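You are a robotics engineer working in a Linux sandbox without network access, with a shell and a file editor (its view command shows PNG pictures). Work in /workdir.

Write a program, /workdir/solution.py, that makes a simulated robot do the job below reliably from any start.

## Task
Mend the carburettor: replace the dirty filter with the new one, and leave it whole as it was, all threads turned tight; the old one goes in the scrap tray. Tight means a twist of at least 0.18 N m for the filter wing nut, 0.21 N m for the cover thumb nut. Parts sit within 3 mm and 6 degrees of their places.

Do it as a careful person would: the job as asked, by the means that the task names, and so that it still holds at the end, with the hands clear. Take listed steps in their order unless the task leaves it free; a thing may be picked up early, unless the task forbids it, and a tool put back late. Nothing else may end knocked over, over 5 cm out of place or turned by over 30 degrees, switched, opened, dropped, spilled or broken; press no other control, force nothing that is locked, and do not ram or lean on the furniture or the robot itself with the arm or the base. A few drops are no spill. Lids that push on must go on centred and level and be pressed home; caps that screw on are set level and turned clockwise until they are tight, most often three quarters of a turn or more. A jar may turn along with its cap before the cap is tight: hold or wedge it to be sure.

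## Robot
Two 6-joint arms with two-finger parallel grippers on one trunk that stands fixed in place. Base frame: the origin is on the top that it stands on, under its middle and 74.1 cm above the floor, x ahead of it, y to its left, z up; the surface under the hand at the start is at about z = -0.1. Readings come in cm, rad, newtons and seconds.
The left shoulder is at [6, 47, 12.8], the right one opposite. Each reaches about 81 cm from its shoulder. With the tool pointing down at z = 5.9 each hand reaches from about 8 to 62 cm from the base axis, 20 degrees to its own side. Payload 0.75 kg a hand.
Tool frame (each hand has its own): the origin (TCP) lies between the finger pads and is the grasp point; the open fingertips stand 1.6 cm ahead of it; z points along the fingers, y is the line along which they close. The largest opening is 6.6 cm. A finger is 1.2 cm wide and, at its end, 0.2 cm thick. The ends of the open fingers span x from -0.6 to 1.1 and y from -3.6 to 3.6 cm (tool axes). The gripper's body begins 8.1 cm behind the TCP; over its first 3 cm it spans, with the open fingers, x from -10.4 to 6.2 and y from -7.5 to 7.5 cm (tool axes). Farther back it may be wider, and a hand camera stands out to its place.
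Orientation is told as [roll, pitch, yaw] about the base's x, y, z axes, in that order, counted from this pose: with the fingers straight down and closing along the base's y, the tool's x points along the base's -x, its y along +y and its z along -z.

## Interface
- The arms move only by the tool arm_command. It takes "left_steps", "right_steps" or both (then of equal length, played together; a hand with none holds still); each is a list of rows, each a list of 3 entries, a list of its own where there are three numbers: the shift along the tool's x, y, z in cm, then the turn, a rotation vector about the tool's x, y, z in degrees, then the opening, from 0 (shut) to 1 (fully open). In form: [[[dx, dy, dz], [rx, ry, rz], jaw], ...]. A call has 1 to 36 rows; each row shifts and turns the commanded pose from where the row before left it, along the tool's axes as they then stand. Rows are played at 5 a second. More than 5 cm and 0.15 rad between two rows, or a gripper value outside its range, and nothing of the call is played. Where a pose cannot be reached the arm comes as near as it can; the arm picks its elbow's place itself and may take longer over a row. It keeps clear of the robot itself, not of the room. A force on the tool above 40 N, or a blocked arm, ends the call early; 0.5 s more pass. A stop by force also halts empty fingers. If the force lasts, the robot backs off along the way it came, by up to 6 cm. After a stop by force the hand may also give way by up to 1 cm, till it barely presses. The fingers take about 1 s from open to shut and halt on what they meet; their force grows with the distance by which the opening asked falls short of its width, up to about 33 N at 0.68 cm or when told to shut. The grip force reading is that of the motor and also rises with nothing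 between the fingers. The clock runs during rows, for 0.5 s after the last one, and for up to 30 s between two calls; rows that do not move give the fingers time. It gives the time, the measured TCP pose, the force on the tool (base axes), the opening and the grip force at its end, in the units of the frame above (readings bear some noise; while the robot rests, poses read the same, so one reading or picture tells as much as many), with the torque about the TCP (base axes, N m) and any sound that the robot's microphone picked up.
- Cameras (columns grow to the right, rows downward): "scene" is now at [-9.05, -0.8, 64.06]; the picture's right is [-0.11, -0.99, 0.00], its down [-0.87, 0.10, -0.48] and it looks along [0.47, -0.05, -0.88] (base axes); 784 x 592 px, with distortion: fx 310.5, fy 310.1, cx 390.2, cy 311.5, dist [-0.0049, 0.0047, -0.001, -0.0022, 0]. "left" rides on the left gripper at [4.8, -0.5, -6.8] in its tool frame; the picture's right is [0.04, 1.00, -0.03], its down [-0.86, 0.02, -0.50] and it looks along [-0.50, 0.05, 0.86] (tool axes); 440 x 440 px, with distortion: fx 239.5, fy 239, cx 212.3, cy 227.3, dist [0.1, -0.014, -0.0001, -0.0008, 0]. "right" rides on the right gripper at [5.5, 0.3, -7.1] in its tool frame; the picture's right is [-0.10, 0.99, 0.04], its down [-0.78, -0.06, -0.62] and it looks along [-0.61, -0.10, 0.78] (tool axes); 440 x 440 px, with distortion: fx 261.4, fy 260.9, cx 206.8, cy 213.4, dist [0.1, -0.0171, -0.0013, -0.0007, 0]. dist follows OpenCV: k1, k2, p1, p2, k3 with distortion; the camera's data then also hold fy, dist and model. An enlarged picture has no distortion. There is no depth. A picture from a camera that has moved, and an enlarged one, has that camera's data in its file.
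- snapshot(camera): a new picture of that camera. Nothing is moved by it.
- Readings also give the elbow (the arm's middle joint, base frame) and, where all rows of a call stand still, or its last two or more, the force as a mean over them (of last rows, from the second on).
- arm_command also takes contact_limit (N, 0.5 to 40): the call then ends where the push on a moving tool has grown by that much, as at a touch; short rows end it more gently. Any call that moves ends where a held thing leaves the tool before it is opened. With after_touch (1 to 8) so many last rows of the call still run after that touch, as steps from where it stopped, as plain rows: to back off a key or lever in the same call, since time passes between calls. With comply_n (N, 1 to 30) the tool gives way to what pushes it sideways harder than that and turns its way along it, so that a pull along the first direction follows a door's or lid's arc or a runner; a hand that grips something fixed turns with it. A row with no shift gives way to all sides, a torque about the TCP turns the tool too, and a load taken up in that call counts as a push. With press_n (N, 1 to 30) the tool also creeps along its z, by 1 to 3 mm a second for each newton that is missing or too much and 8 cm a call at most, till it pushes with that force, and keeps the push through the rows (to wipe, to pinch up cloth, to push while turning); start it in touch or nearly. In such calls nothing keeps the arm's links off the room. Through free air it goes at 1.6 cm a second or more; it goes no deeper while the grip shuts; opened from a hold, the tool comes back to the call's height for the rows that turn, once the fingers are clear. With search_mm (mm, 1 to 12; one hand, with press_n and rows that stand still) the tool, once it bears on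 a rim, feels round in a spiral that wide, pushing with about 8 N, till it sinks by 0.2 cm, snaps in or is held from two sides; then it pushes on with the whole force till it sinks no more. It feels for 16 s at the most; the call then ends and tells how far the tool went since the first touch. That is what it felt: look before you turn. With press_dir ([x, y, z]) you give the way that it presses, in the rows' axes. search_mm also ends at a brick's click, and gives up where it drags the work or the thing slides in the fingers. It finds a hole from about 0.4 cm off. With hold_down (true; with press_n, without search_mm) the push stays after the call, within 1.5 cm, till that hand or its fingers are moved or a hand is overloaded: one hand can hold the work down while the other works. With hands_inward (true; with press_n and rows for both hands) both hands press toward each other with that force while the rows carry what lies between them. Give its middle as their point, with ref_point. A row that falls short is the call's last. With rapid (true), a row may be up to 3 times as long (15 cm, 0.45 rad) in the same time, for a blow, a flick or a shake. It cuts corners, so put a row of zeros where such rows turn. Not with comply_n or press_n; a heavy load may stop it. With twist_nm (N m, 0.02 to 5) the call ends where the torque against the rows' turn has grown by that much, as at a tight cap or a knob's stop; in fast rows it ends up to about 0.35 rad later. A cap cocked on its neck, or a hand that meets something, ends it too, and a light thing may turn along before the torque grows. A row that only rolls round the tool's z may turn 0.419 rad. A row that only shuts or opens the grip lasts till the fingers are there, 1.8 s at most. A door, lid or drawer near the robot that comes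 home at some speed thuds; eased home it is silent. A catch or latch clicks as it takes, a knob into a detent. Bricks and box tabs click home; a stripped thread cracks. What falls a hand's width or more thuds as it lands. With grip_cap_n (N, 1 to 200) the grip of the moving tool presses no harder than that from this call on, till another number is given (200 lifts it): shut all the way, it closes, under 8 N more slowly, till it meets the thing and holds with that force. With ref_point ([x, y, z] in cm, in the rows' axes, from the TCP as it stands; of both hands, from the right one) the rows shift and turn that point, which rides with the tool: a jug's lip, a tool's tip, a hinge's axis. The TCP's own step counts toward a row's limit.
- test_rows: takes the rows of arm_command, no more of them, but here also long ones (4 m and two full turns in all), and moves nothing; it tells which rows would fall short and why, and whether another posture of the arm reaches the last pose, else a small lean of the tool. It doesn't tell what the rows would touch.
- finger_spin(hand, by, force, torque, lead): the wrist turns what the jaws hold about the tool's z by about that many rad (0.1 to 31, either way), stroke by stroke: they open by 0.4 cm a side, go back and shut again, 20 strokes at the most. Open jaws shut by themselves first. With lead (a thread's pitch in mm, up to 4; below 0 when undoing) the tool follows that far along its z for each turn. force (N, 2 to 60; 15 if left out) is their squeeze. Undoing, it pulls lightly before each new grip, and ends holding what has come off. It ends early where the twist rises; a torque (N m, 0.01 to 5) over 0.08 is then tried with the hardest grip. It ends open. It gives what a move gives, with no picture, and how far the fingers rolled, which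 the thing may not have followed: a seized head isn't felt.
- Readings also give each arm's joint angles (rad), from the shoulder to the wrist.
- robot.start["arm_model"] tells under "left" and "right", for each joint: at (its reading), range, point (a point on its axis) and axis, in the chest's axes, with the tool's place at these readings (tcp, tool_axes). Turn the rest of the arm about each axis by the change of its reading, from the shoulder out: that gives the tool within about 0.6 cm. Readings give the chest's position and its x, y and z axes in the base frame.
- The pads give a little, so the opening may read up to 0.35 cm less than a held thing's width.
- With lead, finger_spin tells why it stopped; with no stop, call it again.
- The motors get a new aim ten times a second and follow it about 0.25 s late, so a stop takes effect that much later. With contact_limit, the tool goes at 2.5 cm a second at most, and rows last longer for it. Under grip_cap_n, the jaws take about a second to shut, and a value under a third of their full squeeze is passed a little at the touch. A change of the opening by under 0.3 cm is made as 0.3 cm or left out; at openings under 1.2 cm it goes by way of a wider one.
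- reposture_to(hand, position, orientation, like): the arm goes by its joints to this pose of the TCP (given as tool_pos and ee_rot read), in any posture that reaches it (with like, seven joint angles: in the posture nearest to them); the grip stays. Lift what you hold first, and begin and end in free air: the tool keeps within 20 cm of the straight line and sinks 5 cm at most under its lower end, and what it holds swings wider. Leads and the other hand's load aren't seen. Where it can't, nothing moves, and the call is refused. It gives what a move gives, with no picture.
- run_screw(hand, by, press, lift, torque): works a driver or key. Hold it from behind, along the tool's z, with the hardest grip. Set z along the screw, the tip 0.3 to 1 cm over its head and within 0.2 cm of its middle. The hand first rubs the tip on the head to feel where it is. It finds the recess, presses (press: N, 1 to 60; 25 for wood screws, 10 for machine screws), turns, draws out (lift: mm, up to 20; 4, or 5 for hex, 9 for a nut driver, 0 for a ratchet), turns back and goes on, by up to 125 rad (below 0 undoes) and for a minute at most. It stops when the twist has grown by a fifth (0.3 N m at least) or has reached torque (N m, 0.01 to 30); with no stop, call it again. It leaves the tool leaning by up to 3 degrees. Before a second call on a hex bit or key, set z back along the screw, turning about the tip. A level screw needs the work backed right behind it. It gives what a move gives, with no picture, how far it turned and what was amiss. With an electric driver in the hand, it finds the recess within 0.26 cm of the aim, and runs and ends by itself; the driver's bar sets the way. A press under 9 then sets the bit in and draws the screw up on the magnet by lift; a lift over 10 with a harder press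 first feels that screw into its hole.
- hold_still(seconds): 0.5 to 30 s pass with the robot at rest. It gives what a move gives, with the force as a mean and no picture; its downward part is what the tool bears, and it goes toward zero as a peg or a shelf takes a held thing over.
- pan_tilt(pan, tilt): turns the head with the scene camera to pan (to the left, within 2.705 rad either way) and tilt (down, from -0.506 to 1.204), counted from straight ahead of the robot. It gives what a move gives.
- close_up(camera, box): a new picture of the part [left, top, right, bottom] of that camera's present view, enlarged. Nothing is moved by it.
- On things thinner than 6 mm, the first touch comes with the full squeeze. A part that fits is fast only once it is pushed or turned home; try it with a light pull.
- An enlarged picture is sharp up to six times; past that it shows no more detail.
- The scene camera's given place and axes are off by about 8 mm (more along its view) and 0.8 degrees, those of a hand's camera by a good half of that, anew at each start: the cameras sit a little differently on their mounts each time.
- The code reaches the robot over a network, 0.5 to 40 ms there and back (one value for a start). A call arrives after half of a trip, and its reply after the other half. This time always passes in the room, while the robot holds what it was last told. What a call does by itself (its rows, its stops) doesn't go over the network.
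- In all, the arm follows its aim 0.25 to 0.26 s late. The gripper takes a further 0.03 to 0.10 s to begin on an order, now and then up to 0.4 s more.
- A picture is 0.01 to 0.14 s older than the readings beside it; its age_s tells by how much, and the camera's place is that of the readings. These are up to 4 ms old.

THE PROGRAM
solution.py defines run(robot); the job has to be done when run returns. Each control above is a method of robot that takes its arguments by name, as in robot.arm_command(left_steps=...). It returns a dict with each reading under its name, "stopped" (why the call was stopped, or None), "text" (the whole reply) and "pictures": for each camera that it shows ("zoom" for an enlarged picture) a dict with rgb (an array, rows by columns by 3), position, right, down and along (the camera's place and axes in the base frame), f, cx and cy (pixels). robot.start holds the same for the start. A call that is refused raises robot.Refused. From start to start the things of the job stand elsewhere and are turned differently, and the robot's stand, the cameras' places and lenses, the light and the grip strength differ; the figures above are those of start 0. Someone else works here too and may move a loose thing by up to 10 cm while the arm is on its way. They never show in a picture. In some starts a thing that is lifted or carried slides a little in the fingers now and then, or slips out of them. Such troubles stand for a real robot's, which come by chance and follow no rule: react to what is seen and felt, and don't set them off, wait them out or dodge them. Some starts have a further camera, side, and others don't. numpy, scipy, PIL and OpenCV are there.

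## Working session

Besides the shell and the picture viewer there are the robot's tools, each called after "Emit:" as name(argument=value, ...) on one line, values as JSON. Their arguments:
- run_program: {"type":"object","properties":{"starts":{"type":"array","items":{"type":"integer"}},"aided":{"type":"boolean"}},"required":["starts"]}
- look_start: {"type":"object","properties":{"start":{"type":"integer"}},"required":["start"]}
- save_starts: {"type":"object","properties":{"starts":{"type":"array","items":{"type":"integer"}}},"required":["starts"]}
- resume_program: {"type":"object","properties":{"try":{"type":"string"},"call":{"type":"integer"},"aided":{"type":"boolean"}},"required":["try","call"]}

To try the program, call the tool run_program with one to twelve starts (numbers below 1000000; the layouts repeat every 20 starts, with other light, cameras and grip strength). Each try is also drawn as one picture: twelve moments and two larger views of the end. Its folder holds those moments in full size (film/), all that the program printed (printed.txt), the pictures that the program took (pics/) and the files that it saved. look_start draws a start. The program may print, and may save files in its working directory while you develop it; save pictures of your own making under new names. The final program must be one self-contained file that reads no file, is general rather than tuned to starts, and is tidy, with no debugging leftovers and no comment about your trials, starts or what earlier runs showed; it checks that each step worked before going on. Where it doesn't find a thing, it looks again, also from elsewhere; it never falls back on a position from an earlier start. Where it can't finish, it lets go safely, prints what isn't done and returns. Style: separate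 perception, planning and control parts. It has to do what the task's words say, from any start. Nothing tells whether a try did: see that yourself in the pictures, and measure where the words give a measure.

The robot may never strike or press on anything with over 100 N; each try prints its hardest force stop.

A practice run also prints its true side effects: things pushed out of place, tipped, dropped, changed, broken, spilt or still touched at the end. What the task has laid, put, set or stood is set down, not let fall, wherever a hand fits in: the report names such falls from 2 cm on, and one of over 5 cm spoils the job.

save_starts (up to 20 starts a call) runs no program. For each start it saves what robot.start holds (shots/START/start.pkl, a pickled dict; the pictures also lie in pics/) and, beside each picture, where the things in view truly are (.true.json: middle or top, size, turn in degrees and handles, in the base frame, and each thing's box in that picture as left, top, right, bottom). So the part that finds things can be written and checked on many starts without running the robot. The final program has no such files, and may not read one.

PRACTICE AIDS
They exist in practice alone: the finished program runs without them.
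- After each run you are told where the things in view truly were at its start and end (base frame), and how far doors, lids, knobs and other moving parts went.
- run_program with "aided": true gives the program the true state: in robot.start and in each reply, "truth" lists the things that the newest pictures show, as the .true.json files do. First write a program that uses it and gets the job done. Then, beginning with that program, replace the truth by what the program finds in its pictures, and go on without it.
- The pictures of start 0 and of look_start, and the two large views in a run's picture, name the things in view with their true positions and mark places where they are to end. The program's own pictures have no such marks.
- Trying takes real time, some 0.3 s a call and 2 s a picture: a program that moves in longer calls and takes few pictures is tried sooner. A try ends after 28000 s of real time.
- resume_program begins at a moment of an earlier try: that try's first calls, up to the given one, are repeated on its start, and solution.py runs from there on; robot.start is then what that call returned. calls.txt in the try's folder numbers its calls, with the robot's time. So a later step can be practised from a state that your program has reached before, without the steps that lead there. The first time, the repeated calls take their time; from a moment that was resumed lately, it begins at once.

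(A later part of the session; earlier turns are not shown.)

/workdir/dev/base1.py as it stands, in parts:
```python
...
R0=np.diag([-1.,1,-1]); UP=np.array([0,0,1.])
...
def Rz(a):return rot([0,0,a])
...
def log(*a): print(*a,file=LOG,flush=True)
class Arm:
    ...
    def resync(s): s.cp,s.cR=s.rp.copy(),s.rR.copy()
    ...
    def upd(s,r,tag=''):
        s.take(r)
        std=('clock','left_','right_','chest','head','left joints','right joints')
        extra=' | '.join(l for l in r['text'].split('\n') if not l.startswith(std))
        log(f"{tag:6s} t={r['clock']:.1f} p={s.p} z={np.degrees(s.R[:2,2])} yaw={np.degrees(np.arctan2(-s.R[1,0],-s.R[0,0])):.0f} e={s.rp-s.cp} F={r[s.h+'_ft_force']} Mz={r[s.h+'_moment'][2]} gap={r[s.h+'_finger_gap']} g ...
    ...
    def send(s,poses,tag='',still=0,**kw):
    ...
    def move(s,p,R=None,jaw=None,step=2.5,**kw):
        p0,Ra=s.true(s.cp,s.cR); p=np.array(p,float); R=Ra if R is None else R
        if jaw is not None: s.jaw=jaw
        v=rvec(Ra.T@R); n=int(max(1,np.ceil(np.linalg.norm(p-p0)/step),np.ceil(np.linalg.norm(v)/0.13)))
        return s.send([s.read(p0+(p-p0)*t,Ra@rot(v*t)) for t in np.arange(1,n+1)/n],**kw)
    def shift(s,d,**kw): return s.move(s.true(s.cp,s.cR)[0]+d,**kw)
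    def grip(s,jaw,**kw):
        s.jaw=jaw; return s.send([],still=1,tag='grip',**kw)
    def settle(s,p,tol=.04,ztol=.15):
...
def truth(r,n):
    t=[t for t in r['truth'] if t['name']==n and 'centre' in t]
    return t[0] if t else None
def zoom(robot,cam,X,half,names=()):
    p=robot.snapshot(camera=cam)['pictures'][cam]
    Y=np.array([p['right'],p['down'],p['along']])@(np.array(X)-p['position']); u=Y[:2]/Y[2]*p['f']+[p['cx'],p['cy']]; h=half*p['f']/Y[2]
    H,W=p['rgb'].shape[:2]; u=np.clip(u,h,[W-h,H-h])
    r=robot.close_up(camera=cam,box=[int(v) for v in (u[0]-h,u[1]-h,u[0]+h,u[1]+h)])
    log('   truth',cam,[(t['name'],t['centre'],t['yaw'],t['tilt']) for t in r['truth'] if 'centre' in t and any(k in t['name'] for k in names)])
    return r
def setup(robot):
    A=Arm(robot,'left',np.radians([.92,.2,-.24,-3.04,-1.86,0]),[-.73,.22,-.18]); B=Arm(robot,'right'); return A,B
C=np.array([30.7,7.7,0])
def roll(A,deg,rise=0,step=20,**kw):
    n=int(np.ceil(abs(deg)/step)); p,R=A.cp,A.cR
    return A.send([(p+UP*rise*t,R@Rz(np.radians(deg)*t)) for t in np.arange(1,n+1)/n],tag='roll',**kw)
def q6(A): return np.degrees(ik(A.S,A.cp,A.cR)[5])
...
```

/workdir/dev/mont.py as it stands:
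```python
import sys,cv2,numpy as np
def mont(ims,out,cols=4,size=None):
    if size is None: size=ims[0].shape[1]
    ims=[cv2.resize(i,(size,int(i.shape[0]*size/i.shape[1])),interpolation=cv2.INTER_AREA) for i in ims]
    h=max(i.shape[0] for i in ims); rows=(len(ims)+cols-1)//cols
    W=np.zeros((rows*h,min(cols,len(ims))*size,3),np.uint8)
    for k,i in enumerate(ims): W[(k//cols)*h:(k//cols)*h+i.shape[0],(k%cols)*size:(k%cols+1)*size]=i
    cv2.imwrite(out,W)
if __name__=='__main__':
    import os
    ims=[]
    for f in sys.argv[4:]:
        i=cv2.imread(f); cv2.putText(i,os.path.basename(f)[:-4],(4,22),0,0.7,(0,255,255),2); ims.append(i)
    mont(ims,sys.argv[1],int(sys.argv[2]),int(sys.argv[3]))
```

```bash
cd /workdir; D=$(ls -d runs/* | tail -1); echo $D; grep -v ^settle $D/log.txt | grep -v "gap=5.[23].* gf=0" | cut -c1-170; grep arm_command $D/calls.txt | tail -1; python3 dev/mont.py /tmp/a.png 5 312 $(ls $D/pics/*zoom.png | tail -15)
```

```text
runs/011_start0
roll   t=268.9 p=[30.66  7.51 17.1 ] z=[-0.57  0.76] yaw=68 e=[-0.03 -0.26 -0.2 ] F=[4.7, -10.4, 2.2] Mz=0.09 gap=1.39 gf=33.2  
grip   t=273.7 p=[30.72  7.74 17.06] z=[-0.57  1.11] yaw=-87 e=[ 0.03 -0.03 -0.23] F=[1.9, -4.7, -0.1] Mz=0.08 gap=1.39 gf=33.2  
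roll   t=276.0 p=[30.7   7.51 17.09] z=[-0.41  0.53] yaw=92 e=[ 0.01 -0.26 -0.26] F=[6.4, -10.2, 2.0] Mz=-0.12 gap=1.39 gf=33.0  
   truth left [('filter wing nut', [30.7, 7.7, 16.1], -114.0, 0)]
pull   t=277.3 p=[30.7   7.55 17.2 ] z=[-0.75  1.21] yaw=92 e=[ 0.01 -0.22 -1.14] F=[-0.6, 2.2, -20.9] Mz=-0.18 gap=1.39 gf=32.8  
       t=278.6 p=[30.71  7.61 17.52] z=[-0.21  0.49] yaw=93 e=[ 0.02 -0.16  0.17] F=[5.3, -9.9, 3.6] Mz=-0.05 gap=0.52 gf=33.0  
grip   t=283.7 p=[30.68  7.85 17.33] z=[-0.4   1.01] yaw=-87 e=[-0.01  0.08 -0.02] F=[-0.7, -0.6, -0.3] Mz=0.03 gap=1.37 gf=33.5  
roll   t=286.0 p=[30.72  7.02 17.51] z=[ 0.5  -0.88] yaw=92 e=[ 0.02 -0.75  0.09] F=[4.5, -8.1, -8.7] Mz=-0.17 gap=0.35 gf=33.0  
   truth left [('filter wing nut', [30.7, 7.7, 16.1], 90.0, 0)]
pull   t=287.3 p=[30.73  7.02 17.5 ] z=[ 0.05 -0.13] yaw=92 e=[ 0.03 -0.75 -0.91] F=[1.9, -3.4, -20.2] Mz=-0.08 gap=0.34 gf=32.5  
       t=288.6 p=[30.73  7.03 17.51] z=[ 0.05 -0.24] yaw=92 e=[ 0.03 -0.74  0.09] F=[8.9, -15.6, 2.1] Mz=-0.13 gap=0.34 gf=33.4  
grip   t=293.6 p=[30.68  7.7  17.24] z=[-0.33  1.02] yaw=-87 e=[-0.01 -0.07 -0.15] F=[1.5, -3.6, 0.1] Mz=0.09 gap=1.47 gf=33.3  
roll   t=295.9 p=[30.7   7.6  17.27] z=[-0.37  0.71] yaw=92 e=[ 0.01 -0.17 -0.18] F=[3.4, -4.8, -1.0] Mz=-0.07 gap=1.47 gf=33.2  
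   truth left [('filter wing nut', [30.7, 7.7, 16.2], -90.0, 0)]
pull   t=297.2 p=[30.63  7.7  17.88] z=[-0.64  0.99] yaw=93 e=[-0.06 -0.07 -0.57] F=[0.9, -2.1, -4.9] Mz=-0.08 gap=1.47 gf=32.2  
       t=298.3 p=[30.57  7.78 18.93] z=[-0.71  1.28] yaw=93 e=[-0.12  0.01 -0.41] F=[-1.3, -0.4, -4.6] Mz=-0.03 gap=1.39 gf=33.4  
   truth right [('filter wing nut', [30.6, 7.6, 17.8], -111.0, 1)]
       t=299.5 p=[30.6   7.78 19.97] z=[-0.64  1.11] yaw=93 e=[-0.09  0.01 -0.28] F=[-1.2, 2.2, -3.7] Mz=0.0 gap=1.39 gf=32.8  
   truth right [('filter wing nut', [30.6, 7.6, 18.8], -111.0, 0)]
       t=300.6 p=[30.59  7.81 20.9 ] z=[-0.64  1.12] yaw=93 e=[-0.1   0.05 -0.25] F=[-1.6, 2.6, -3.8] Mz=-0.04 gap=1.39 gf=33.5  
   truth right [('filter wing nut', [30.6, 7.6, 19.7], -111.0, 0)]
       t=301.8 p=[30.6   7.88 22.16] z=[-0.33  0.97] yaw=93 e=[-0.09  0.11  0.11] F=[-1.9, 5.1, -4.5] Mz=-0.1 gap=1.39 gf=33.0  
   truth right [('filter wing nut', [30.6, 7.7, 21.0], -111.0, 0)]
   truth left [('filter wing nut', [30.6, 7.7, 21.0], -111.0, 0)]
       t=302.5 p=[30.56  7.95 23.36] z=[-0.18  0.65] yaw=93 e=[-0.13  0.25  0.36] F=[-4.9, 6.7, -4.4] Mz=-0.06 gap=1.39 gf=33.3  
roll   t=304.0 p=[30.52  7.88 23.56] z=[-0.29  0.36] yaw=-6 e=[-0.17  0.18  0.55] F=[-3.3, 5.1, -3.6] Mz=0.12 gap=1.39 gf=32.8  
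   truth right [('filter wing nut', [30.2, 8.0, 22.4], 150.0, 1)]
roll   t=305.1 p=[30.56  7.87 23.54] z=[-0.15  0.38] yaw=-57 e=[-0.13  0.17  0.53] F=[-2.9, 3.9, -2.3] Mz=0.02 gap=1.39 gf=33.0  
       t=307.9 p=[29.88 32.98 23.21] z=[ 0.2  -0.84] yaw=-30 e=[-0.13 -0.02  0.19] F=[4.2, -3.2, 1.8] Mz=0.08 gap=1.39 gf=33.7  
       t=310.6 p=[30.2  32.72  3.69] z=[ 0.97 -1.38] yaw=-29 e=[ 0.18 -0.29  0.66] F=[1.1, 0.5, 2.8] Mz=-0.09 gap=1.39 gf=33.3  
touch [30.16 32.65  2.  ] [-4.8, 2.3, 14.0]
grip   t=317.5 p=[30.12 32.67  1.6 ] z=[ 0.64 -1.15] yaw=-29 e=[ 0.11 -0.33  0.57] F=[0.4, -0.8, 2.1] Mz=0.1 gap=4.59 gf=0.1  
       t=319.0 p=[29.51 32.9   5.93] z=[-0.56 -0.7 ] yaw=-30 e=[-0.51 -0.1  -0.09] F=[-1.0, -1.1, -3.6] Mz=0.07 gap=4.59 gf=0.1  
grip   t=320.1 p=[29.63 33.    5.99] z=[-0.31 -0.64] yaw=-30 e=[-0.39  0.   -0.03] F=[1.9, 1.7, -3.1] Mz=-0.04 gap=6.59 gf=0.0  
   truth left [('filter wing nut', [30.0, 32.8, 0.8], 127.0, 0)]
       t=322.1 p=[29.45 33.14 22.65] z=[-0.37 -0.7 ] yaw=-30 e=[-0.55  0.15 -0.36] F=[-0.7, -0.9, -3.0] Mz=0.04 gap=6.59 gf=0.0  
       t=325.2 p=[30.84  8.1  22.7 ] z=[ 0.51 -0.62] yaw=-57 e=[0.14 0.4  0.69] F=[-3.9, 8.1, -4.3] Mz=0.07 gap=6.59 gf=0.1  
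   truth left [('dirty filter', [30.7, 7.7, 11.6], -93.0, 0)]
       t=328.7 p=[30.8   7.5  16.93] z=[ 0.42 -0.88] yaw=-57 e=[0.34 0.14 0.84] F=[2.7, -1.9, 2.0] Mz=-0.1 gap=6.59 gf=0.0  
       t=332.6 p=[30.83  7.5  14.27] z=[ 0.49 -0.64] yaw=-57 e=[0.26 0.09 0.99] F=[1.7, -0.2, 1.5] Mz=-0.03 gap=6.59 gf=0.1  
grip   t=336.9 p=[30.73  7.69 13.99] z=[ 0.29 -0.01] yaw=-57 e=[0.12 0.21 0.61] F=[-3.7, 6.2, 0.5] Mz=-0.04 gap=5.53 gf=12.7  
   truth right [('dirty filter', [30.7, 7.8, 11.7], -93.0, 0)]
   truth left [('dirty filter', [30.7, 7.8, 11.7], -93.0, 0)]
lift   t=338.2 p=[30.68  7.73 15.42] z=[-0.05  0.59] yaw=-57 e=[0.07 0.24 0.05] F=[-3.2, 3.6, -3.3] Mz=0.0 gap=5.53 gf=12.8  
lift   t=339.5 p=[30.68  7.68 17.01] z=[-0.23  0.75] yaw=-57 e=[ 0.07  0.19 -0.36] F=[-0.8, 0.3, -3.6] Mz=0.0 gap=5.53 gf=12.8  
lift   t=340.8 p=[30.69  7.67 19.11] z=[-0.21  0.71] yaw=-57 e=[ 0.09  0.18 -0.26] F=[-0.6, 1.9, -3.2] Mz=0.03 gap=5.53 gf=12.2  
lift   t=342.1 p=[30.71  7.68 21.43] z=[0.08 0.42] yaw=-57 e=[0.1  0.2  0.06] F=[-2.1, 4.0, -4.2] Mz=0.08 gap=5.53 gf=12.7  
lift   t=343.5 p=[30.64  7.75 24.  ] z=[ 0.33 -0.09] yaw=-57 e=[0.03 0.27 0.62] F=[-5.4, 8.4, -5.5] Mz=0.03 gap=5.53 gf=12.8  
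lift   t=344.9 p=[30.6   7.82 25.89] z=[ 0.37 -0.06] yaw=-57 e=[-0.    0.34  0.51] F=[-4.9, 9.1, -5.9] Mz=0.12 gap=5.53 gf=12.6  
   truth right [('dirty filter', [30.6, 7.9, 23.7], -93.0, 0)]
   truth left [('dirty filter', [30.6, 7.9, 23.7], -93.0, 0)]
       t=347.4 p=[ 7.96 13.87 26.21] z=[0.76 0.05] yaw=-86 e=[-0.03 -0.14  0.22] F=[1.7, -6.2, 2.4] Mz=-0.08 gap=5.53 gf=12.6  
       t=349.9 p=[ 8.03 13.61  6.91] z=[ 1.04 -0.79] yaw=-86 e=[ 0.04 -0.4   0.72] F=[-0.5, -0.7, 2.1] Mz=0.01 gap=5.53 gf=12.5  
touch [ 8.08 13.37  5.14] [-0.4, 2.0, 8.0]
grip   t=356.6 p=[ 8.09 13.37  4.87] z=[ 1.17 -1.18] yaw=-86 e=[ 0.1  -0.65  0.68] F=[-0.3, -0.8, 2.1] Mz=0.08 gap=6.59 gf=0.1  
       t=358.7 p=[ 7.97 13.95 11.6 ] z=[0.75 0.42] yaw=-86 e=[-0.03 -0.06 -0.38] F=[-0.4, -0.1, -4.2] Mz=0.01 gap=6.59 gf=0.0  
   truth left [('dirty filter', [8.1, 13.4, 2.8], -123.0, 0)]
   truth scene []
   truth right []
       t=360.3 p=[ 7.95 13.97 23.53] z=[0.93 0.48] yaw=-86 e=[-0.04 -0.04 -0.45] F=[0.9, -0.8, -4.1] Mz=0.0 gap=6.59 gf=0.0  
       t=363.2 p=[30.51  7.89 22.64] z=[ 0.52 -0.42] yaw=-58 e=[-0.18  0.19  0.63] F=[-5.1, 9.0, -3.8] Mz=-0.07 gap=6.59 gf=0.0  
   truth left []
373 365.3 s arm_command
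```

View /tmp/a.png

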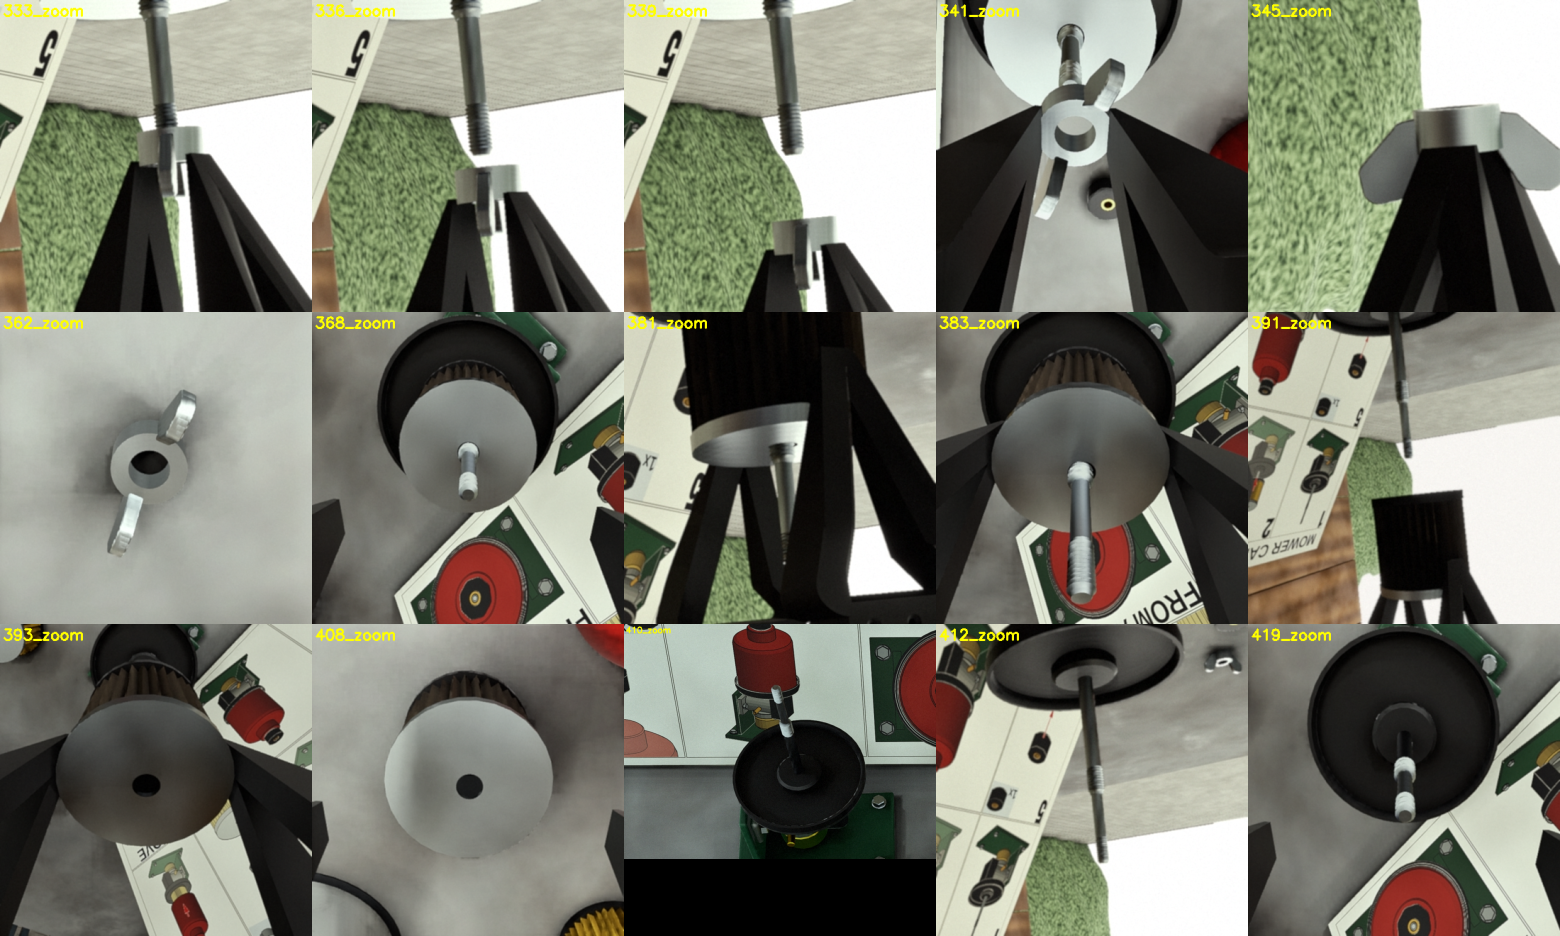

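```bash
cd /workdir; cat >> dev/base1.py <<'EOF'
def tr(A,n):
    t=truth(A.r,n); return (t['centre'],t['yaw'],t['tilt']) if t else None
def tc(A,n): return np.array(truth(A.r,n)['centre'])
def down(A,n=12):
    z0=A.r['left_ft_force'][2]
    for i in range(n):
        A.shift([0,0,-.25],tag='settle')
        if A.r['left_ft_force'][2]>max(z0,2)+4.5: break
    log('touch',A.p,A.r['left_ft_force'])
def lower(A,xy,zs,tol=.06):
    for z in zs:
        A.shift([0,0,z-A.p[2]],step=.5,tag='settle'); A.settle(np.r_[xy[:2],z],tol if z==zs[-1] else .12,.12 if z==zs[-1] else .4)
EOF
sed -i 's/\[-.73,.22,-.18\]/[-.73,.22,0]/' dev/base1.py
cat dev/base1.py > solution.py; cat >> solution.py <<'EOF'
def run(robot):
    A,B=setup(robot); N=np.array([17.5,2,0.]); n='new filter'
    A.move(N+[0,0,23],A.down(N,yaw=-30)); A.move(N+[0,0,10]); robot.snapshot(camera='left'); lower(A,N,[8,5.2]); A.grip(0,grip_cap_n=15)
    A.shift([0,0,2],step=.5); A.move(N+[0,0,26]); A.move(C+[0,0,26],A.down(C),still=2); o=tc(A,n)-A.p; log('off',o,tr(A,n))
    zoom(robot,'right',C+[0,0,21],5); zoom(robot,'left',A.rp,5)
    lower(A,C-o+[.25,0,0],[25.5,23,21,19.5]); log(tr(A,n)); down(A); log(tr(A,n))
    A.send([],still=5,press_n=6,search_mm=4,tag='search'); A.resync(); log(tr(A,n))
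    A.shift([0,0,-6],step=.5,contact_limit=10); log(tr(A,n))
    A.grip(1); log(tr(A,n)); A.move(C+[0,0,22.5],step=1)
    n='filter wing nut'; W=np.array([30,32.8,0.]); Rw=Rz(np.radians(127-180))@R0
    A.move(W+[0,0,22],Rw); A.move(W+[0,0,6],jaw=.5); robot.snapshot(camera='left'); lower(A,W,[3.5,1.65]); A.grip(0,grip_cap_n=30); log(tr(A,n))
    A.shift([0,0,2],step=.5); A.move(W+[0,0,22]); A.move(C+[0,0,22],A.down(C,yaw=-100),still=2); zoom(robot,'left',A.rp-[0,0,1],3,['wing','new']); log('off',tc(A,n)-A.p,q6(A))
EOF
```

```text
(no output)
```

Emit:
resume_program(try="011_start0", call=373, aided=true)

```text
start 0: the program ran to its end; ended at 433 s after 62 calls; force stops 1, the hardest at 40 N; side effects: af nut is still touched; picture: runs/012_start0/film.png
truly, at the start (base frame, cm): new filter middle [17.5, 2.0, 2.8], turned 49.0 degrees; filter cover middle [30.7, 7.7, 13.3], turned -93.0 degrees; cover thumb nut middle [30.7, 7.7, 18.8], turned 178.0 degrees; scrap tray top [23.3, -22.6, 0.3], turned -91.0 degrees; leaflet middle [47.5, 7.2, 13.2], turned -96.0 degrees; scrap tray middle [23.3, -22.6, 1.5], turned -91.0 degrees
truly, at the end (base frame, cm): new filter middle [30.7, 7.8, 11.6], turned 96.0 degrees; filter cover middle [15.2, 21.3, 4.5], turned -106.0 degrees; filter wing nut middle [30.7, 7.9, 21.6], turned 23.0 degrees; cover thumb nut middle [26.8, 24.6, 0.7], turned -23.0 degrees; dirty filter middle [8.1, 13.4, 2.8], turned -127.0 degrees; scrap tray top [23.3, -22.6, 0.3], turned -91.0 degrees; leaflet middle [47.5, 7.2, 13.2], turned -96.0 degrees; scrap tray middle [23.3, -22.6, 1.5], turned -91.0 degrees
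```

```bash
cd /workdir; D=$(ls -d runs/* | tail -1); echo $D; grep -v ^settle $D/log.txt | cut -c1-400; grep arm_command $D/calls.txt | tail -1; python3 dev/mont.py /tmp/a.png 5 312 $(ls $D/pics/*zoom.png | tail -3)
```

```text
runs/012_start0
       t=367.9 p=[17.88  2.13 22.78] z=[0.2  0.33] yaw=-104 e=[ 0.37  0.13 -0.21] F=[-2.1, 7.8, -4.8] Mz=0.1 gap=6.59 gf=0.1  
       t=369.6 p=[18.37  1.33 11.88] z=[ 1.21 -2.62] yaw=-104 e=[ 0.85 -0.68  1.85] F=[0.6, 6.3, 14.3] Mz=-0.07 gap=6.59 gf=0.1  
grip   t=380.0 p=[17.49  2.12  5.09] z=[ 1.12 -3.09] yaw=-104 e=[ 0.46 -0.13  0.4 ] F=[1.3, -0.8, 4.2] Mz=-0.06 gap=5.54 gf=12.9  stops so far: 1, the hardest at 40 N
       t=381.3 p=[17.36  2.64  5.58] z=[ 0.69 -1.41] yaw=-104 e=[ 0.33  0.38 -1.09] F=[0.3, -0.7, -4.1] Mz=-0.01 gap=5.54 gf=12.9  stops so far: 1, the hardest at 40 N
       t=383.4 p=[17.47  2.11 25.92] z=[ 0.84 -2.55] yaw=-104 e=[-0.03  0.11 -0.07] F=[-2.5, 10.1, -4.9] Mz=0.08 gap=5.54 gf=12.5  stops so far: 1, the hardest at 40 N
       t=385.7 p=[30.62  7.71 26.09] z=[-0.21  0.22] yaw=-59 e=[-0.08  0.01  0.09] F=[-5.2, 9.8, -5.7] Mz=-0.07 gap=5.54 gf=12.9  stops so far: 1, the hardest at 40 N
off [-0.02 -0.01 -2.19] ([30.6, 7.7, 23.9], 95.0, 3)
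   truth right []
   truth left []
([30.9, 7.7, 17.2], 95.0, 3)
touch [30.82  7.63 17.24] [1.8, -3.2, 2.8]
([30.8, 7.6, 15.0], 95.0, 2)
search t=409.0 p=[30.77  7.61 13.74] z=[ 0.29 -1.32] yaw=-58 e=[-0.02 -0.2  -3.42] F=[-0.5, 0.8, 2.2] Mz=-0.05 gap=5.52 gf=15.9 stopped in row 5 (left hand): it sank and bears again, or is held from two sides; the commanded pose is now the measured one the left tool went since the first touch: [0.02, -0.04, -0.82] | stops so far: 1, the hardest at 40 N | stopped in row 5 (left hand): it sank and b
([30.8, 7.6, 11.6], 96.0, 0)
       t=410.3 p=[30.74  7.66 13.72] z=[ 0.52 -1.79] yaw=-58 e=[0.01 0.07 5.98] F=[-1.8, 3.0, 0.0] Mz=0.0 gap=5.52 gf=15.6 stopped in row 4 (left hand): the force on the tool changed by as much as was asked; the commanded pose now lies on the row's line, as far along as the tool got stops so far: 1, the hardest at 40 N | stopped in row 4 (left hand): the force on the tool changed by as much as was
([30.7, 7.7, 11.6], 96.0, 0)
grip   t=411.2 p=[30.65  7.71 13.83] z=[ 0.29 -1.53] yaw=-58 e=[-0.09  0.05  0.11] F=[-4.0, 7.5, -1.4] Mz=0.01 gap=6.59 gf=0.0  stops so far: 1, the hardest at 40 N
([30.7, 7.8, 11.6], 96.0, 0)
       t=413.5 p=[30.75  7.75 22.48] z=[ 0.26 -1.05] yaw=-58 e=[ 0.05  0.05 -0.01] F=[-3.6, 7.5, -4.2] Mz=-0.09 gap=6.59 gf=0.0  stops so far: 1, the hardest at 40 N
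       t=416.2 p=[30.02 32.58 22.05] z=[-0.62 -0.12] yaw=-53 e=[ 0.01 -0.22  0.05] F=[3.9, -3.4, 2.0] Mz=0.09 gap=6.59 gf=0.1  stops so far: 1, the hardest at 40 N
       t=418.1 p=[30.09 32.52  6.61] z=[ 0.03 -0.57] yaw=-53 e=[ 0.09 -0.27  0.6 ] F=[0.4, -0.9, 2.8] Mz=0.03 gap=3.3 gf=0.1  stops so far: 1, the hardest at 40 N
grip   t=425.4 p=[29.99 32.94  1.62] z=[0.09 0.28] yaw=-53 e=[ 0.15 -0.3   0.58] F=[1.0, 1.1, 0.9] Mz=-0.06 gap=1.48 gf=33.0  stops so far: 1, the hardest at 40 N
([30.1, 32.9, 0.8], 127.0, 0)
       t=426.8 p=[29.45 33.23  3.02] z=[-1.01  0.91] yaw=-53 e=[-0.39 -0.   -0.01] F=[0.0, -0.5, -4.0] Mz=0.04 gap=1.48 gf=33.0  stops so far: 1, the hardest at 40 N
       t=428.9 p=[30.03 32.83 21.69] z=[-0.91  0.74] yaw=-53 e=[ 0.02  0.03 -0.31] F=[0.3, 1.5, -3.9] Mz=-0.08 gap=1.48 gf=32.6  stops so far: 1, the hardest at 40 N
       t=432.8 p=[30.84  7.86 22.34] z=[-0.35  0.47] yaw=-158 e=[0.14 0.15 0.34] F=[-5.5, 8.4, -4.3] Mz=0.07 gap=1.48 gf=33.0  stops so far: 1, the hardest at 40 N
   truth left [('new filter', [30.7, 7.8, 11.6], 96.0, 0), ('filter wing nut', [30.7, 7.9, 21.6], 23.0, 1)]
off [-0.14  0.04 -0.74] 100.6108234261246
433 432.8 s arm_command
```

View /tmp/a.png

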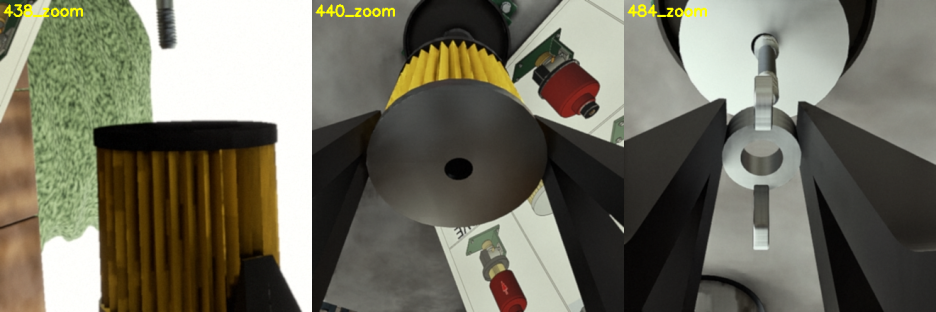

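```bash
cd /workdir; sed -i "s/'right joints')/'right joints','stop')/" dev/base1.py; cat dev/base1.py > solution.py; cat >> solution.py <<'EOF'
def run(robot):
    A,B=setup(robot); n='filter wing nut'
    roll(A,-160-q6(A)); robot.snapshot(camera='left'); A.send([],still=1); o=tc(A,n)-A.p; log('off',o)
    for d in ([.4,0,0],[.3,0,0],[.2,0,0],[-.3,0,0],[-.2,0,0],[0,.3,0],[0,.2,0],[0,-.3,0],[0,-.2,0]):
        lower(A,C-o+d,[20.6],.04); p=A.p.copy(); t=tr(A,n); down(A,5); log(d,p+o-C,t,'->',A.p+o-C,tr(A,n))
        A.shift([0,0,21.8-A.p[2]],step=.4,tag='settle')
    lower(A,C-o,[20.6],.04); down(A,20); log(tr(A,n)); zoom(robot,'right',C+[0,0,16.5],3)
    for i in range(4):
        roll(A,80); log(tr(A,n))
    A.shift([0,0,1.2],step=.3,tag='pull'); log(tr(A,n)); A.shift([0,0,-1.2],step=.3)
EOF
```

```text
(no output)
```

Emit:
resume_program(try="012_start0", call=433, aided=true)

```text
start 0: the program ran to its end; ended at 579 s after 182 calls; force stops 1, the hardest at 40 N; side effects: af nut is still touched; picture: runs/013_start0/film.png
truly, at the start (base frame, cm): new filter middle [17.5, 2.0, 2.8], turned 49.0 degrees; filter cover middle [30.7, 7.7, 13.3], turned -93.0 degrees; cover thumb nut middle [30.7, 7.7, 18.8], turned 178.0 degrees; scrap tray top [23.3, -22.6, 0.3], turned -91.0 degrees; leaflet middle [47.5, 7.2, 13.2], turned -96.0 degrees; scrap tray middle [23.3, -22.6, 1.5], turned -91.0 degrees
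truly, at the end (base frame, cm): new filter middle [30.7, 7.8, 11.6], turned 96.0 degrees; filter cover middle [15.2, 21.3, 4.5], turned -106.0 degrees; filter wing nut middle [30.7, 7.7, 16.0], turned -13.0 degrees; cover thumb nut middle [26.8, 24.6, 0.7], turned -23.0 degrees; dirty filter middle [8.1, 13.4, 2.8], turned -127.0 degrees; scrap tray top [23.3, -22.6, 0.3], turned -91.0 degrees; leaflet middle [47.5, 7.2, 13.2], turned -96.0 degrees; scrap tray middle [23.3, -22.6, 1.5], turned -91.0 degrees
```

```bash
cd /workdir; D=$(ls -d runs/* | tail -1); echo $D; grep -v ^settle $D/log.txt | cut -c1-250; grep arm_command $D/calls.txt | tail -1
```

```text
runs/013_start0
roll   t=436.1 p=[30.87  7.69 22.26] z=[-0.44  0.4 ] yaw=102 e=[ 0.02 -0.16 -0.08] F=[-1.9, 3.3, -0.7] Mz=-0.09 gap=1.39 gf=33.0  
       t=436.9 p=[30.91  7.66 22.25] z=[-0.23  0.34] yaw=102 e=[ 0.06 -0.19 -0.09] F=[1.0, -1.0, 0.9] Mz=-0.14 gap=1.39 gf=33.0  
off [-0.11  0.34 -0.75]
touch [31.19  7.41 20.16] [4.8, -5.7, 7.0]
[0.4, 0, 0] [ 0.45  0.01 19.86] ([31.2, 7.8, 19.8], -53.0, 1) -> [ 0.38  0.05 19.41] ([31.1, 7.8, 19.4], -53.0, 1)
touch [31.15  7.31 20.16] [5.0, -7.7, 6.9]
[0.3, 0, 0] [ 0.31 -0.03 19.89] ([31.0, 7.7, 19.9], -54.0, 1) -> [ 0.34 -0.05 19.41] ([31.0, 7.7, 19.4], -54.0, 1)
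touch [31.24  7.27 20.15] [3.4, -6.6, 9.0]
[0.2, 0, 0] [ 0.38 -0.06 19.99] ([31.1, 7.7, 20.0], -54.0, 1) -> [ 0.43 -0.09 19.4 ] ([31.2, 7.6, 19.4], -54.0, 0)
touch [30.45  7.38 20.16] [4.2, -7.5, 7.1]
[-0.3, 0, 0] [-0.34  0.02 19.96] ([30.4, 7.8, 19.9], -54.0, 1) -> [-0.36  0.02 19.41] ([30.4, 7.7, 19.4], -54.0, 1)
touch [30.61  7.32 19.34] [3.3, -4.8, 2.8]
[-0.2, 0, 0] [-0.19 -0.02 19.85] ([30.5, 7.7, 19.8], -54.0, 1) -> [-0.2  -0.03 18.6 ] ([30.5, 7.7, 18.6], -54.0, 1)
touch [30.83  7.69 20.17] [4.7, -6.6, 7.4]
[0, 0.3, 0] [ 0.03  0.31 19.66] ([30.8, 8.1, 19.6], -55.0, 2) -> [ 0.01  0.34 19.43] ([30.8, 8.1, 19.4], -55.0, 1)
touch [30.81  7.46 19.39] [1.3, -2.7, 2.8]
[0, 0.2, 0] [ 0.02  0.23 19.81] ([30.7, 8.0, 19.8], -55.0, 1) -> [-0.01  0.11 18.65] ([30.7, 7.8, 18.6], -55.0, 1)
touch [31.02  6.87 20.14] [4.8, -4.6, 10.8]
[0, -0.3, 0] [ 0.13 -0.35 19.77] ([30.9, 7.4, 19.7], -54.0, 1) -> [ 0.2  -0.49 19.4 ] ([31.0, 7.2, 19.4], -54.0, 0)
touch [30.85  7.15 20.02] [5.1, -6.0, 7.4]
[0, -0.2, 0] [ 0.07 -0.28 19.87] ([30.8, 7.4, 19.8], -54.0, 1) -> [ 0.04 -0.21 19.27] ([30.8, 7.5, 19.2], -54.0, 1)
touch [30.76  7.4  16.93] [3.1, -5.0, 7.6]
([30.7, 7.7, 16.1], -54.0, 0)
   truth right []
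roll   t=572.8 p=[30.5   7.51 16.87] z=[-0.48  1.45] yaw=23 e=[-0.25 -0.41  0.07] F=[-1.5, -0.5, 7.9] Mz=0.12 gap=1.39 gf=33.1  
([30.7, 7.7, 16.1], -134.0, 0)
roll   t=574.1 p=[30.61  7.77 16.84] z=[-0.41  1.91] yaw=-57 e=[-0.13 -0.15  0.05] F=[0.0, 1.6, 5.7] Mz=0.15 gap=1.39 gf=32.8  
([30.7, 7.7, 16.1], 147.0, 0)
roll   t=575.4 p=[30.85  7.76 16.82] z=[-0.2   1.59] yaw=-136 e=[ 0.1  -0.16  0.03] F=[-1.6, 2.8, 1.1] Mz=0.09 gap=1.39 gf=32.6  
([30.7, 7.7, 16.0], 67.0, 0)
roll   t=576.7 p=[30.88  7.5  16.77] z=[-0.03  1.  ] yaw=143 e=[ 0.13 -0.42 -0.03] F=[0.8, -1.1, 1.0] Mz=0.1 gap=1.39 gf=32.6  
([30.7, 7.7, 16.0], -13.0, 0)
pull   t=578.0 p=[30.89  7.48 16.77] z=[-0.39  1.63] yaw=143 e=[ 0.15 -0.44 -1.22] F=[-2.5, 4.8, -14.3] Mz=0.11 gap=1.39 gf=32.6  
([30.7, 7.7, 16.0], -13.0, 0)
       t=579.3 p=[30.88  7.49 16.77] z=[-0.19  1.41] yaw=143 e=[ 0.13 -0.43 -0.02] F=[3.6, -5.8, 8.4] Mz=0.04 gap=1.39 gf=33.6  
615 579.3 s arm_command
```

```bash
cd /workdir; cat dev/base1.py > solution.py; cat >> solution.py <<'EOF'
def run(robot):
    A,B=setup(robot); n='filter wing nut'
    robot.snapshot(camera='left'); A.grip(.8); roll(A,-180+45); lower(A,C-[0,.1,0],[16.8]); A.grip(0); log(tr(A,n)); roll(A,90); 
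    for i in range(14):
        A.grip(.8); roll(A,-180); A.grip(0)
        if i<9: roll(A,180,rise=-.06); log(tr(A,n)); continue
        M=[]
        for k in range(36):
            A.send([(A.cp,A.cR@Rz(np.radians(5)))],tag='settle'); m=A.r['left_moment'][2]; M.append((tr(A,n)[1],m,A.r['left_finger_gap']))
            if m>.55: break
        log(M,tr(A,n))
        if m>.55: break
EOF
```

```text
(no output)
```

Emit:
resume_program(try="013_start0", call=615, aided=true)

```text
start 0: the program ran to its end; ended at 672 s after 67 calls; force stops 0; side effects: af new is still touched; af nut is still touched; picture: runs/014_start0/film.png
truly, at the start (base frame, cm): new filter middle [17.5, 2.0, 2.8], turned 49.0 degrees; filter cover middle [30.7, 7.7, 13.3], turned -93.0 degrees; cover thumb nut middle [30.7, 7.7, 18.8], turned 178.0 degrees; scrap tray top [23.3, -22.6, 0.3], turned -91.0 degrees; leaflet middle [47.5, 7.2, 13.2], turned -96.0 degrees; scrap tray middle [23.3, -22.6, 1.5], turned -91.0 degrees
truly, at the end (base frame, cm): new filter middle [30.7, 7.6, 11.6], turned 111.0 degrees; filter cover middle [15.2, 21.3, 4.5], turned -106.0 degrees; filter wing nut middle [30.7, 7.7, 15.4], turned -71.0 degrees; cover thumb nut middle [26.8, 24.6, 0.7], turned -23.0 degrees; dirty filter middle [8.1, 13.4, 2.8], turned -127.0 degrees; scrap tray top [23.3, -22.6, 0.3], turned -91.0 degrees; leaflet middle [47.5, 7.2, 13.2], turned -96.0 degrees; scrap tray middle [23.3, -22.6, 1.5], turned -91.0 degrees
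```

```bash
cd /workdir; D=$(ls -d runs/* | tail -1); echo $D; grep -v ^settle $D/log.txt | grep -v "gap=5" | grep -v ^grip| cut -c1-900; grep arm_command $D/calls.txt | tail -1
```

```text
runs/014_start0
([30.7, 7.7, 16.0], -51.0, 0)
roll   t=586.3 p=[30.66  7.58 16.66] z=[-0.2   1.59] yaw=-172 e=[-0.19  0.07 -0.36] F=[-1.6, 5.1, -0.7] Mz=0.09 gap=1.43 gf=33.2  
roll   t=593.6 p=[30.82  7.64 16.62] z=[-0.2   1.47] yaw=-172 e=[-0.03  0.13 -0.34] F=[-0.3, -0.6, 2.0] Mz=0.15 gap=1.39 gf=32.9  
([30.7, 7.7, 15.9], 33.0, 0)
roll   t=600.6 p=[30.6   7.59 16.55] z=[-0.51  1.55] yaw=-172 e=[-0.25  0.08 -0.35] F=[0.2, -0.8, 4.4] Mz=0.08 gap=1.4 gf=33.6  
([30.7, 7.7, 15.8], -148.0, 0)
roll   t=607.9 p=[30.71  7.6  16.49] z=[-0.34  1.57] yaw=-172 e=[-0.14  0.09 -0.35] F=[0.9, -1.6, 2.7] Mz=0.12 gap=1.39 gf=32.5  
([30.7, 7.7, 15.8], 31.0, 0)
roll   t=614.9 p=[30.7   7.62 16.44] z=[-0.43  1.55] yaw=-172 e=[-0.15  0.11 -0.34] F=[0.2, -1.7, 4.8] Mz=0.11 gap=1.39 gf=33.5  
([30.7, 7.7, 15.7], -149.0, 0)
roll   t=622.3 p=[30.68  7.62 16.24] z=[-0.38  1.56] yaw=-172 e=[-0.17  0.11 -0.48] F=[0.5, -0.9, 1.3] Mz=0.06 gap=1.39 gf=33.0  
([30.7, 7.7, 15.7], 31.0, 0)
roll   t=629.4 p=[30.68  7.62 16.16] z=[-0.43  1.55] yaw=-172 e=[-0.17  0.11 -0.5 ] F=[0.9, -2.0, 1.1] Mz=0.12 gap=1.39 gf=33.1  
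([30.7, 7.7, 15.6], -149.0, 0)
roll   t=636.7 p=[30.71  7.6  16.07] z=[-0.44  1.55] yaw=-172 e=[-0.14  0.09 -0.53] F=[1.2, -4.9, 6.4] Mz=0.11 gap=1.39 gf=32.9  
([30.7, 7.7, 15.5], 31.0, 0)
roll   t=644.1 p=[30.7   7.62 16.07] z=[-0.32  1.46] yaw=-172 e=[-0.15  0.11 -0.47] F=[-1.7, 1.0, 1.4] Mz=0.13 gap=1.39 gf=32.6  
([30.7, 7.7, 15.5], -149.0, 0)
roll   t=651.1 p=[30.71  7.61 16.07] z=[-0.3  1.4] yaw=-172 e=[-0.14  0.1  -0.42] F=[1.8, -2.7, 7.1] Mz=0.11 gap=1.39 gf=33.0  
([30.7, 7.7, 15.4], 31.0, 0)
[(27.0, 0.12, 1.39), (22.0, 0.16, 1.39), (17.0, 0.18, 1.39), (12.0, 0.1, 1.39), (7.0, 0.15, 1.39), (2.0, 0.09, 1.39), (-4.0, 0.1, 1.39), (-9.0, 0.12, 1.39), (-13.0, 0.11, 1.39), (-19.0, 0.09, 1.39), (-24.0, 0.1, 1.39), (-29.0, 0.14, 1.39), (-34.0, 0.16, 1.39), (-39.0, 0.16, 1.39), (-44.0, 0.17, 1.39), (-49.0, 0.16, 1.39), (-54.0, 0.24, 1.39), (-57.0, 0.33, 1.39), (-60.0, 0.37, 1.4), (-63.0, 0.5, 1.4), (-67.0, 0.54, 1.4), (-71.0, 0.61, 1.41)] ([30.7, 7.7, 15.4], -71.0, 0)
682 672.1 s arm_command
```

```bash
cd /workdir; sed -i 's/\[-.73,.22,0\]/[-.73,.32,0]/' dev/base1.py; cat dev/base1.py > solution.py; cat >> solution.py <<'EOF'
def run(robot):
    A,B=setup(robot); n='filter wing nut'; robot.snapshot(camera='left')
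    def tighten(N,lim):
        M=[]
        for k in range(N):
            A.send([(A.cp,A.cR@Rz(np.radians(5)))],tag='settle'); m=A.r['left_moment'][2]; M.append((int(tr(A,n)[1]),m,A.r['left_finger_gap']))
            if m>lim: break
        log(M,tr(A,n))
    tighten(14,3)
    A.grip(1); A.resync(); A.move(C+[0,0,23],step=1); roll(A,-q6(A))
    n='filter cover'; P=np.array([15.2,21.3,0])
    A.move(P+[0,0,23],A.down(P)); A.move(P+[0,0,14]); robot.snapshot(camera='left'); lower(A,P,[12,9.4]); A.grip(0,grip_cap_n=25)
    A.shift([0,0,2],step=.5); A.move(P+[0,0,30]); A.move(C+[0,0,30],A.down(C),still=2); o=tc(A,n)-A.p; log('off',o,tr(A,n))
    lower(A,C-o,[29,26,23,21])
    for d in ([.3,0,0],[.2,0,0],[-.2,0,0],[0,.2,0],[0,-.2,0]):
        lower(A,C-o+d,[20.2],.04); p=A.p.copy(); t=tr(A,n); down(A,7); log(d,p+o-C,t,'->',A.p+o-C,tr(A,n))
        A.shift([0,0,21.5-A.p[2]],step=.4,tag='settle')
    lower(A,C-o+[.35,0,0],[20.2],.04); down(A,7); log(tr(A,n)); zoom(robot,'left',A.rp,3)
    A.send([],still=5,press_n=6,search_mm=5,tag='search'); A.resync(); log(tr(A,n))
    A.grip(1); log(tr(A,n)); A.move(C+[0,0,23],step=1)
    n='cover thumb nut'; P=np.array([26.8,24.6,0])
    A.move(P+[0,0,23],A.down(P)); A.move(P+[0,0,6],jaw=.75); robot.snapshot(camera='left'); lower(A,P,[4,1.8]); A.grip(0,grip_cap_n=25)
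    A.shift([0,0,2],step=.5); A.move(P+[0,0,23]); A.move(C+[0,0,23],A.down(C),still=2); roll(A,-160-q6(A)); o=tc(A,n)-A.p; log('off',o,tr(A,n))
    for d in ([.3,0,0],[.2,0,0],[-.2,0,0],[0,.2,0],[0,-.2,0],[.1,0,0],[-.1,0,0],[0,0,0]):
        A.shift([0,0,22-A.p[2]],step=.4,tag='settle')
        lower(A,C-o+d,[21],.04); p=A.p.copy(); t=tr(A,n); down(A,5); log(d,p+o-C,t,'->',A.p+o-C,tr(A,n))
    zoom(robot,'left',A.rp,3); zoom(robot,'right',C+[0,0,19],3)
    roll(A,320); log(tr(A,n))
    A.shift([0,0,1.2],step=.3,tag='pull'); log(tr(A,n)); A.shift([0,0,-.8],step=.3)
    for i in range(6):
        A.grip(.8); roll(A,-160-q6(A)); A.grip(0); r=roll(A,320,rise=-.09,step=10,twist_nm=.2); log(tr(A,n))
        if r['stopped']: break
    A.grip(.8); roll(A,-q6(A)); A.grip(0); tighten(24,3); log(tr(A,'filter cover'))
EOF
```

```text
(no output)
```

Emit:
resume_program(try="014_start0", call=682, aided=true)

```text
start 0: the program ran to its end; ended at 1017 s after 317 calls; force stops 0; side effects: af knob is still touched; picture: runs/015_start0/film.png
truly, at the start (base frame, cm): new filter middle [17.5, 2.0, 2.8], turned 49.0 degrees; filter cover middle [30.7, 7.7, 13.3], turned -93.0 degrees; cover thumb nut middle [30.7, 7.7, 18.8], turned 178.0 degrees; scrap tray top [23.3, -22.6, 0.3], turned -91.0 degrees; leaflet middle [47.5, 7.2, 13.2], turned -96.0 degrees; scrap tray middle [23.3, -22.6, 1.5], turned -91.0 degrees
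truly, at the end (base frame, cm): filter cover middle [30.8, 7.6, 13.3], turned -101.0 degrees; cover thumb nut middle [30.7, 7.7, 18.7], turned -60.0 degrees; dirty filter middle [8.1, 13.4, 2.8], turned -127.0 degrees; scrap tray top [23.3, -22.6, 0.3], turned -91.0 degrees; leaflet middle [47.5, 7.2, 13.2], turned -96.0 degrees; scrap tray middle [23.3, -22.6, 1.5], turned -91.0 degrees
```

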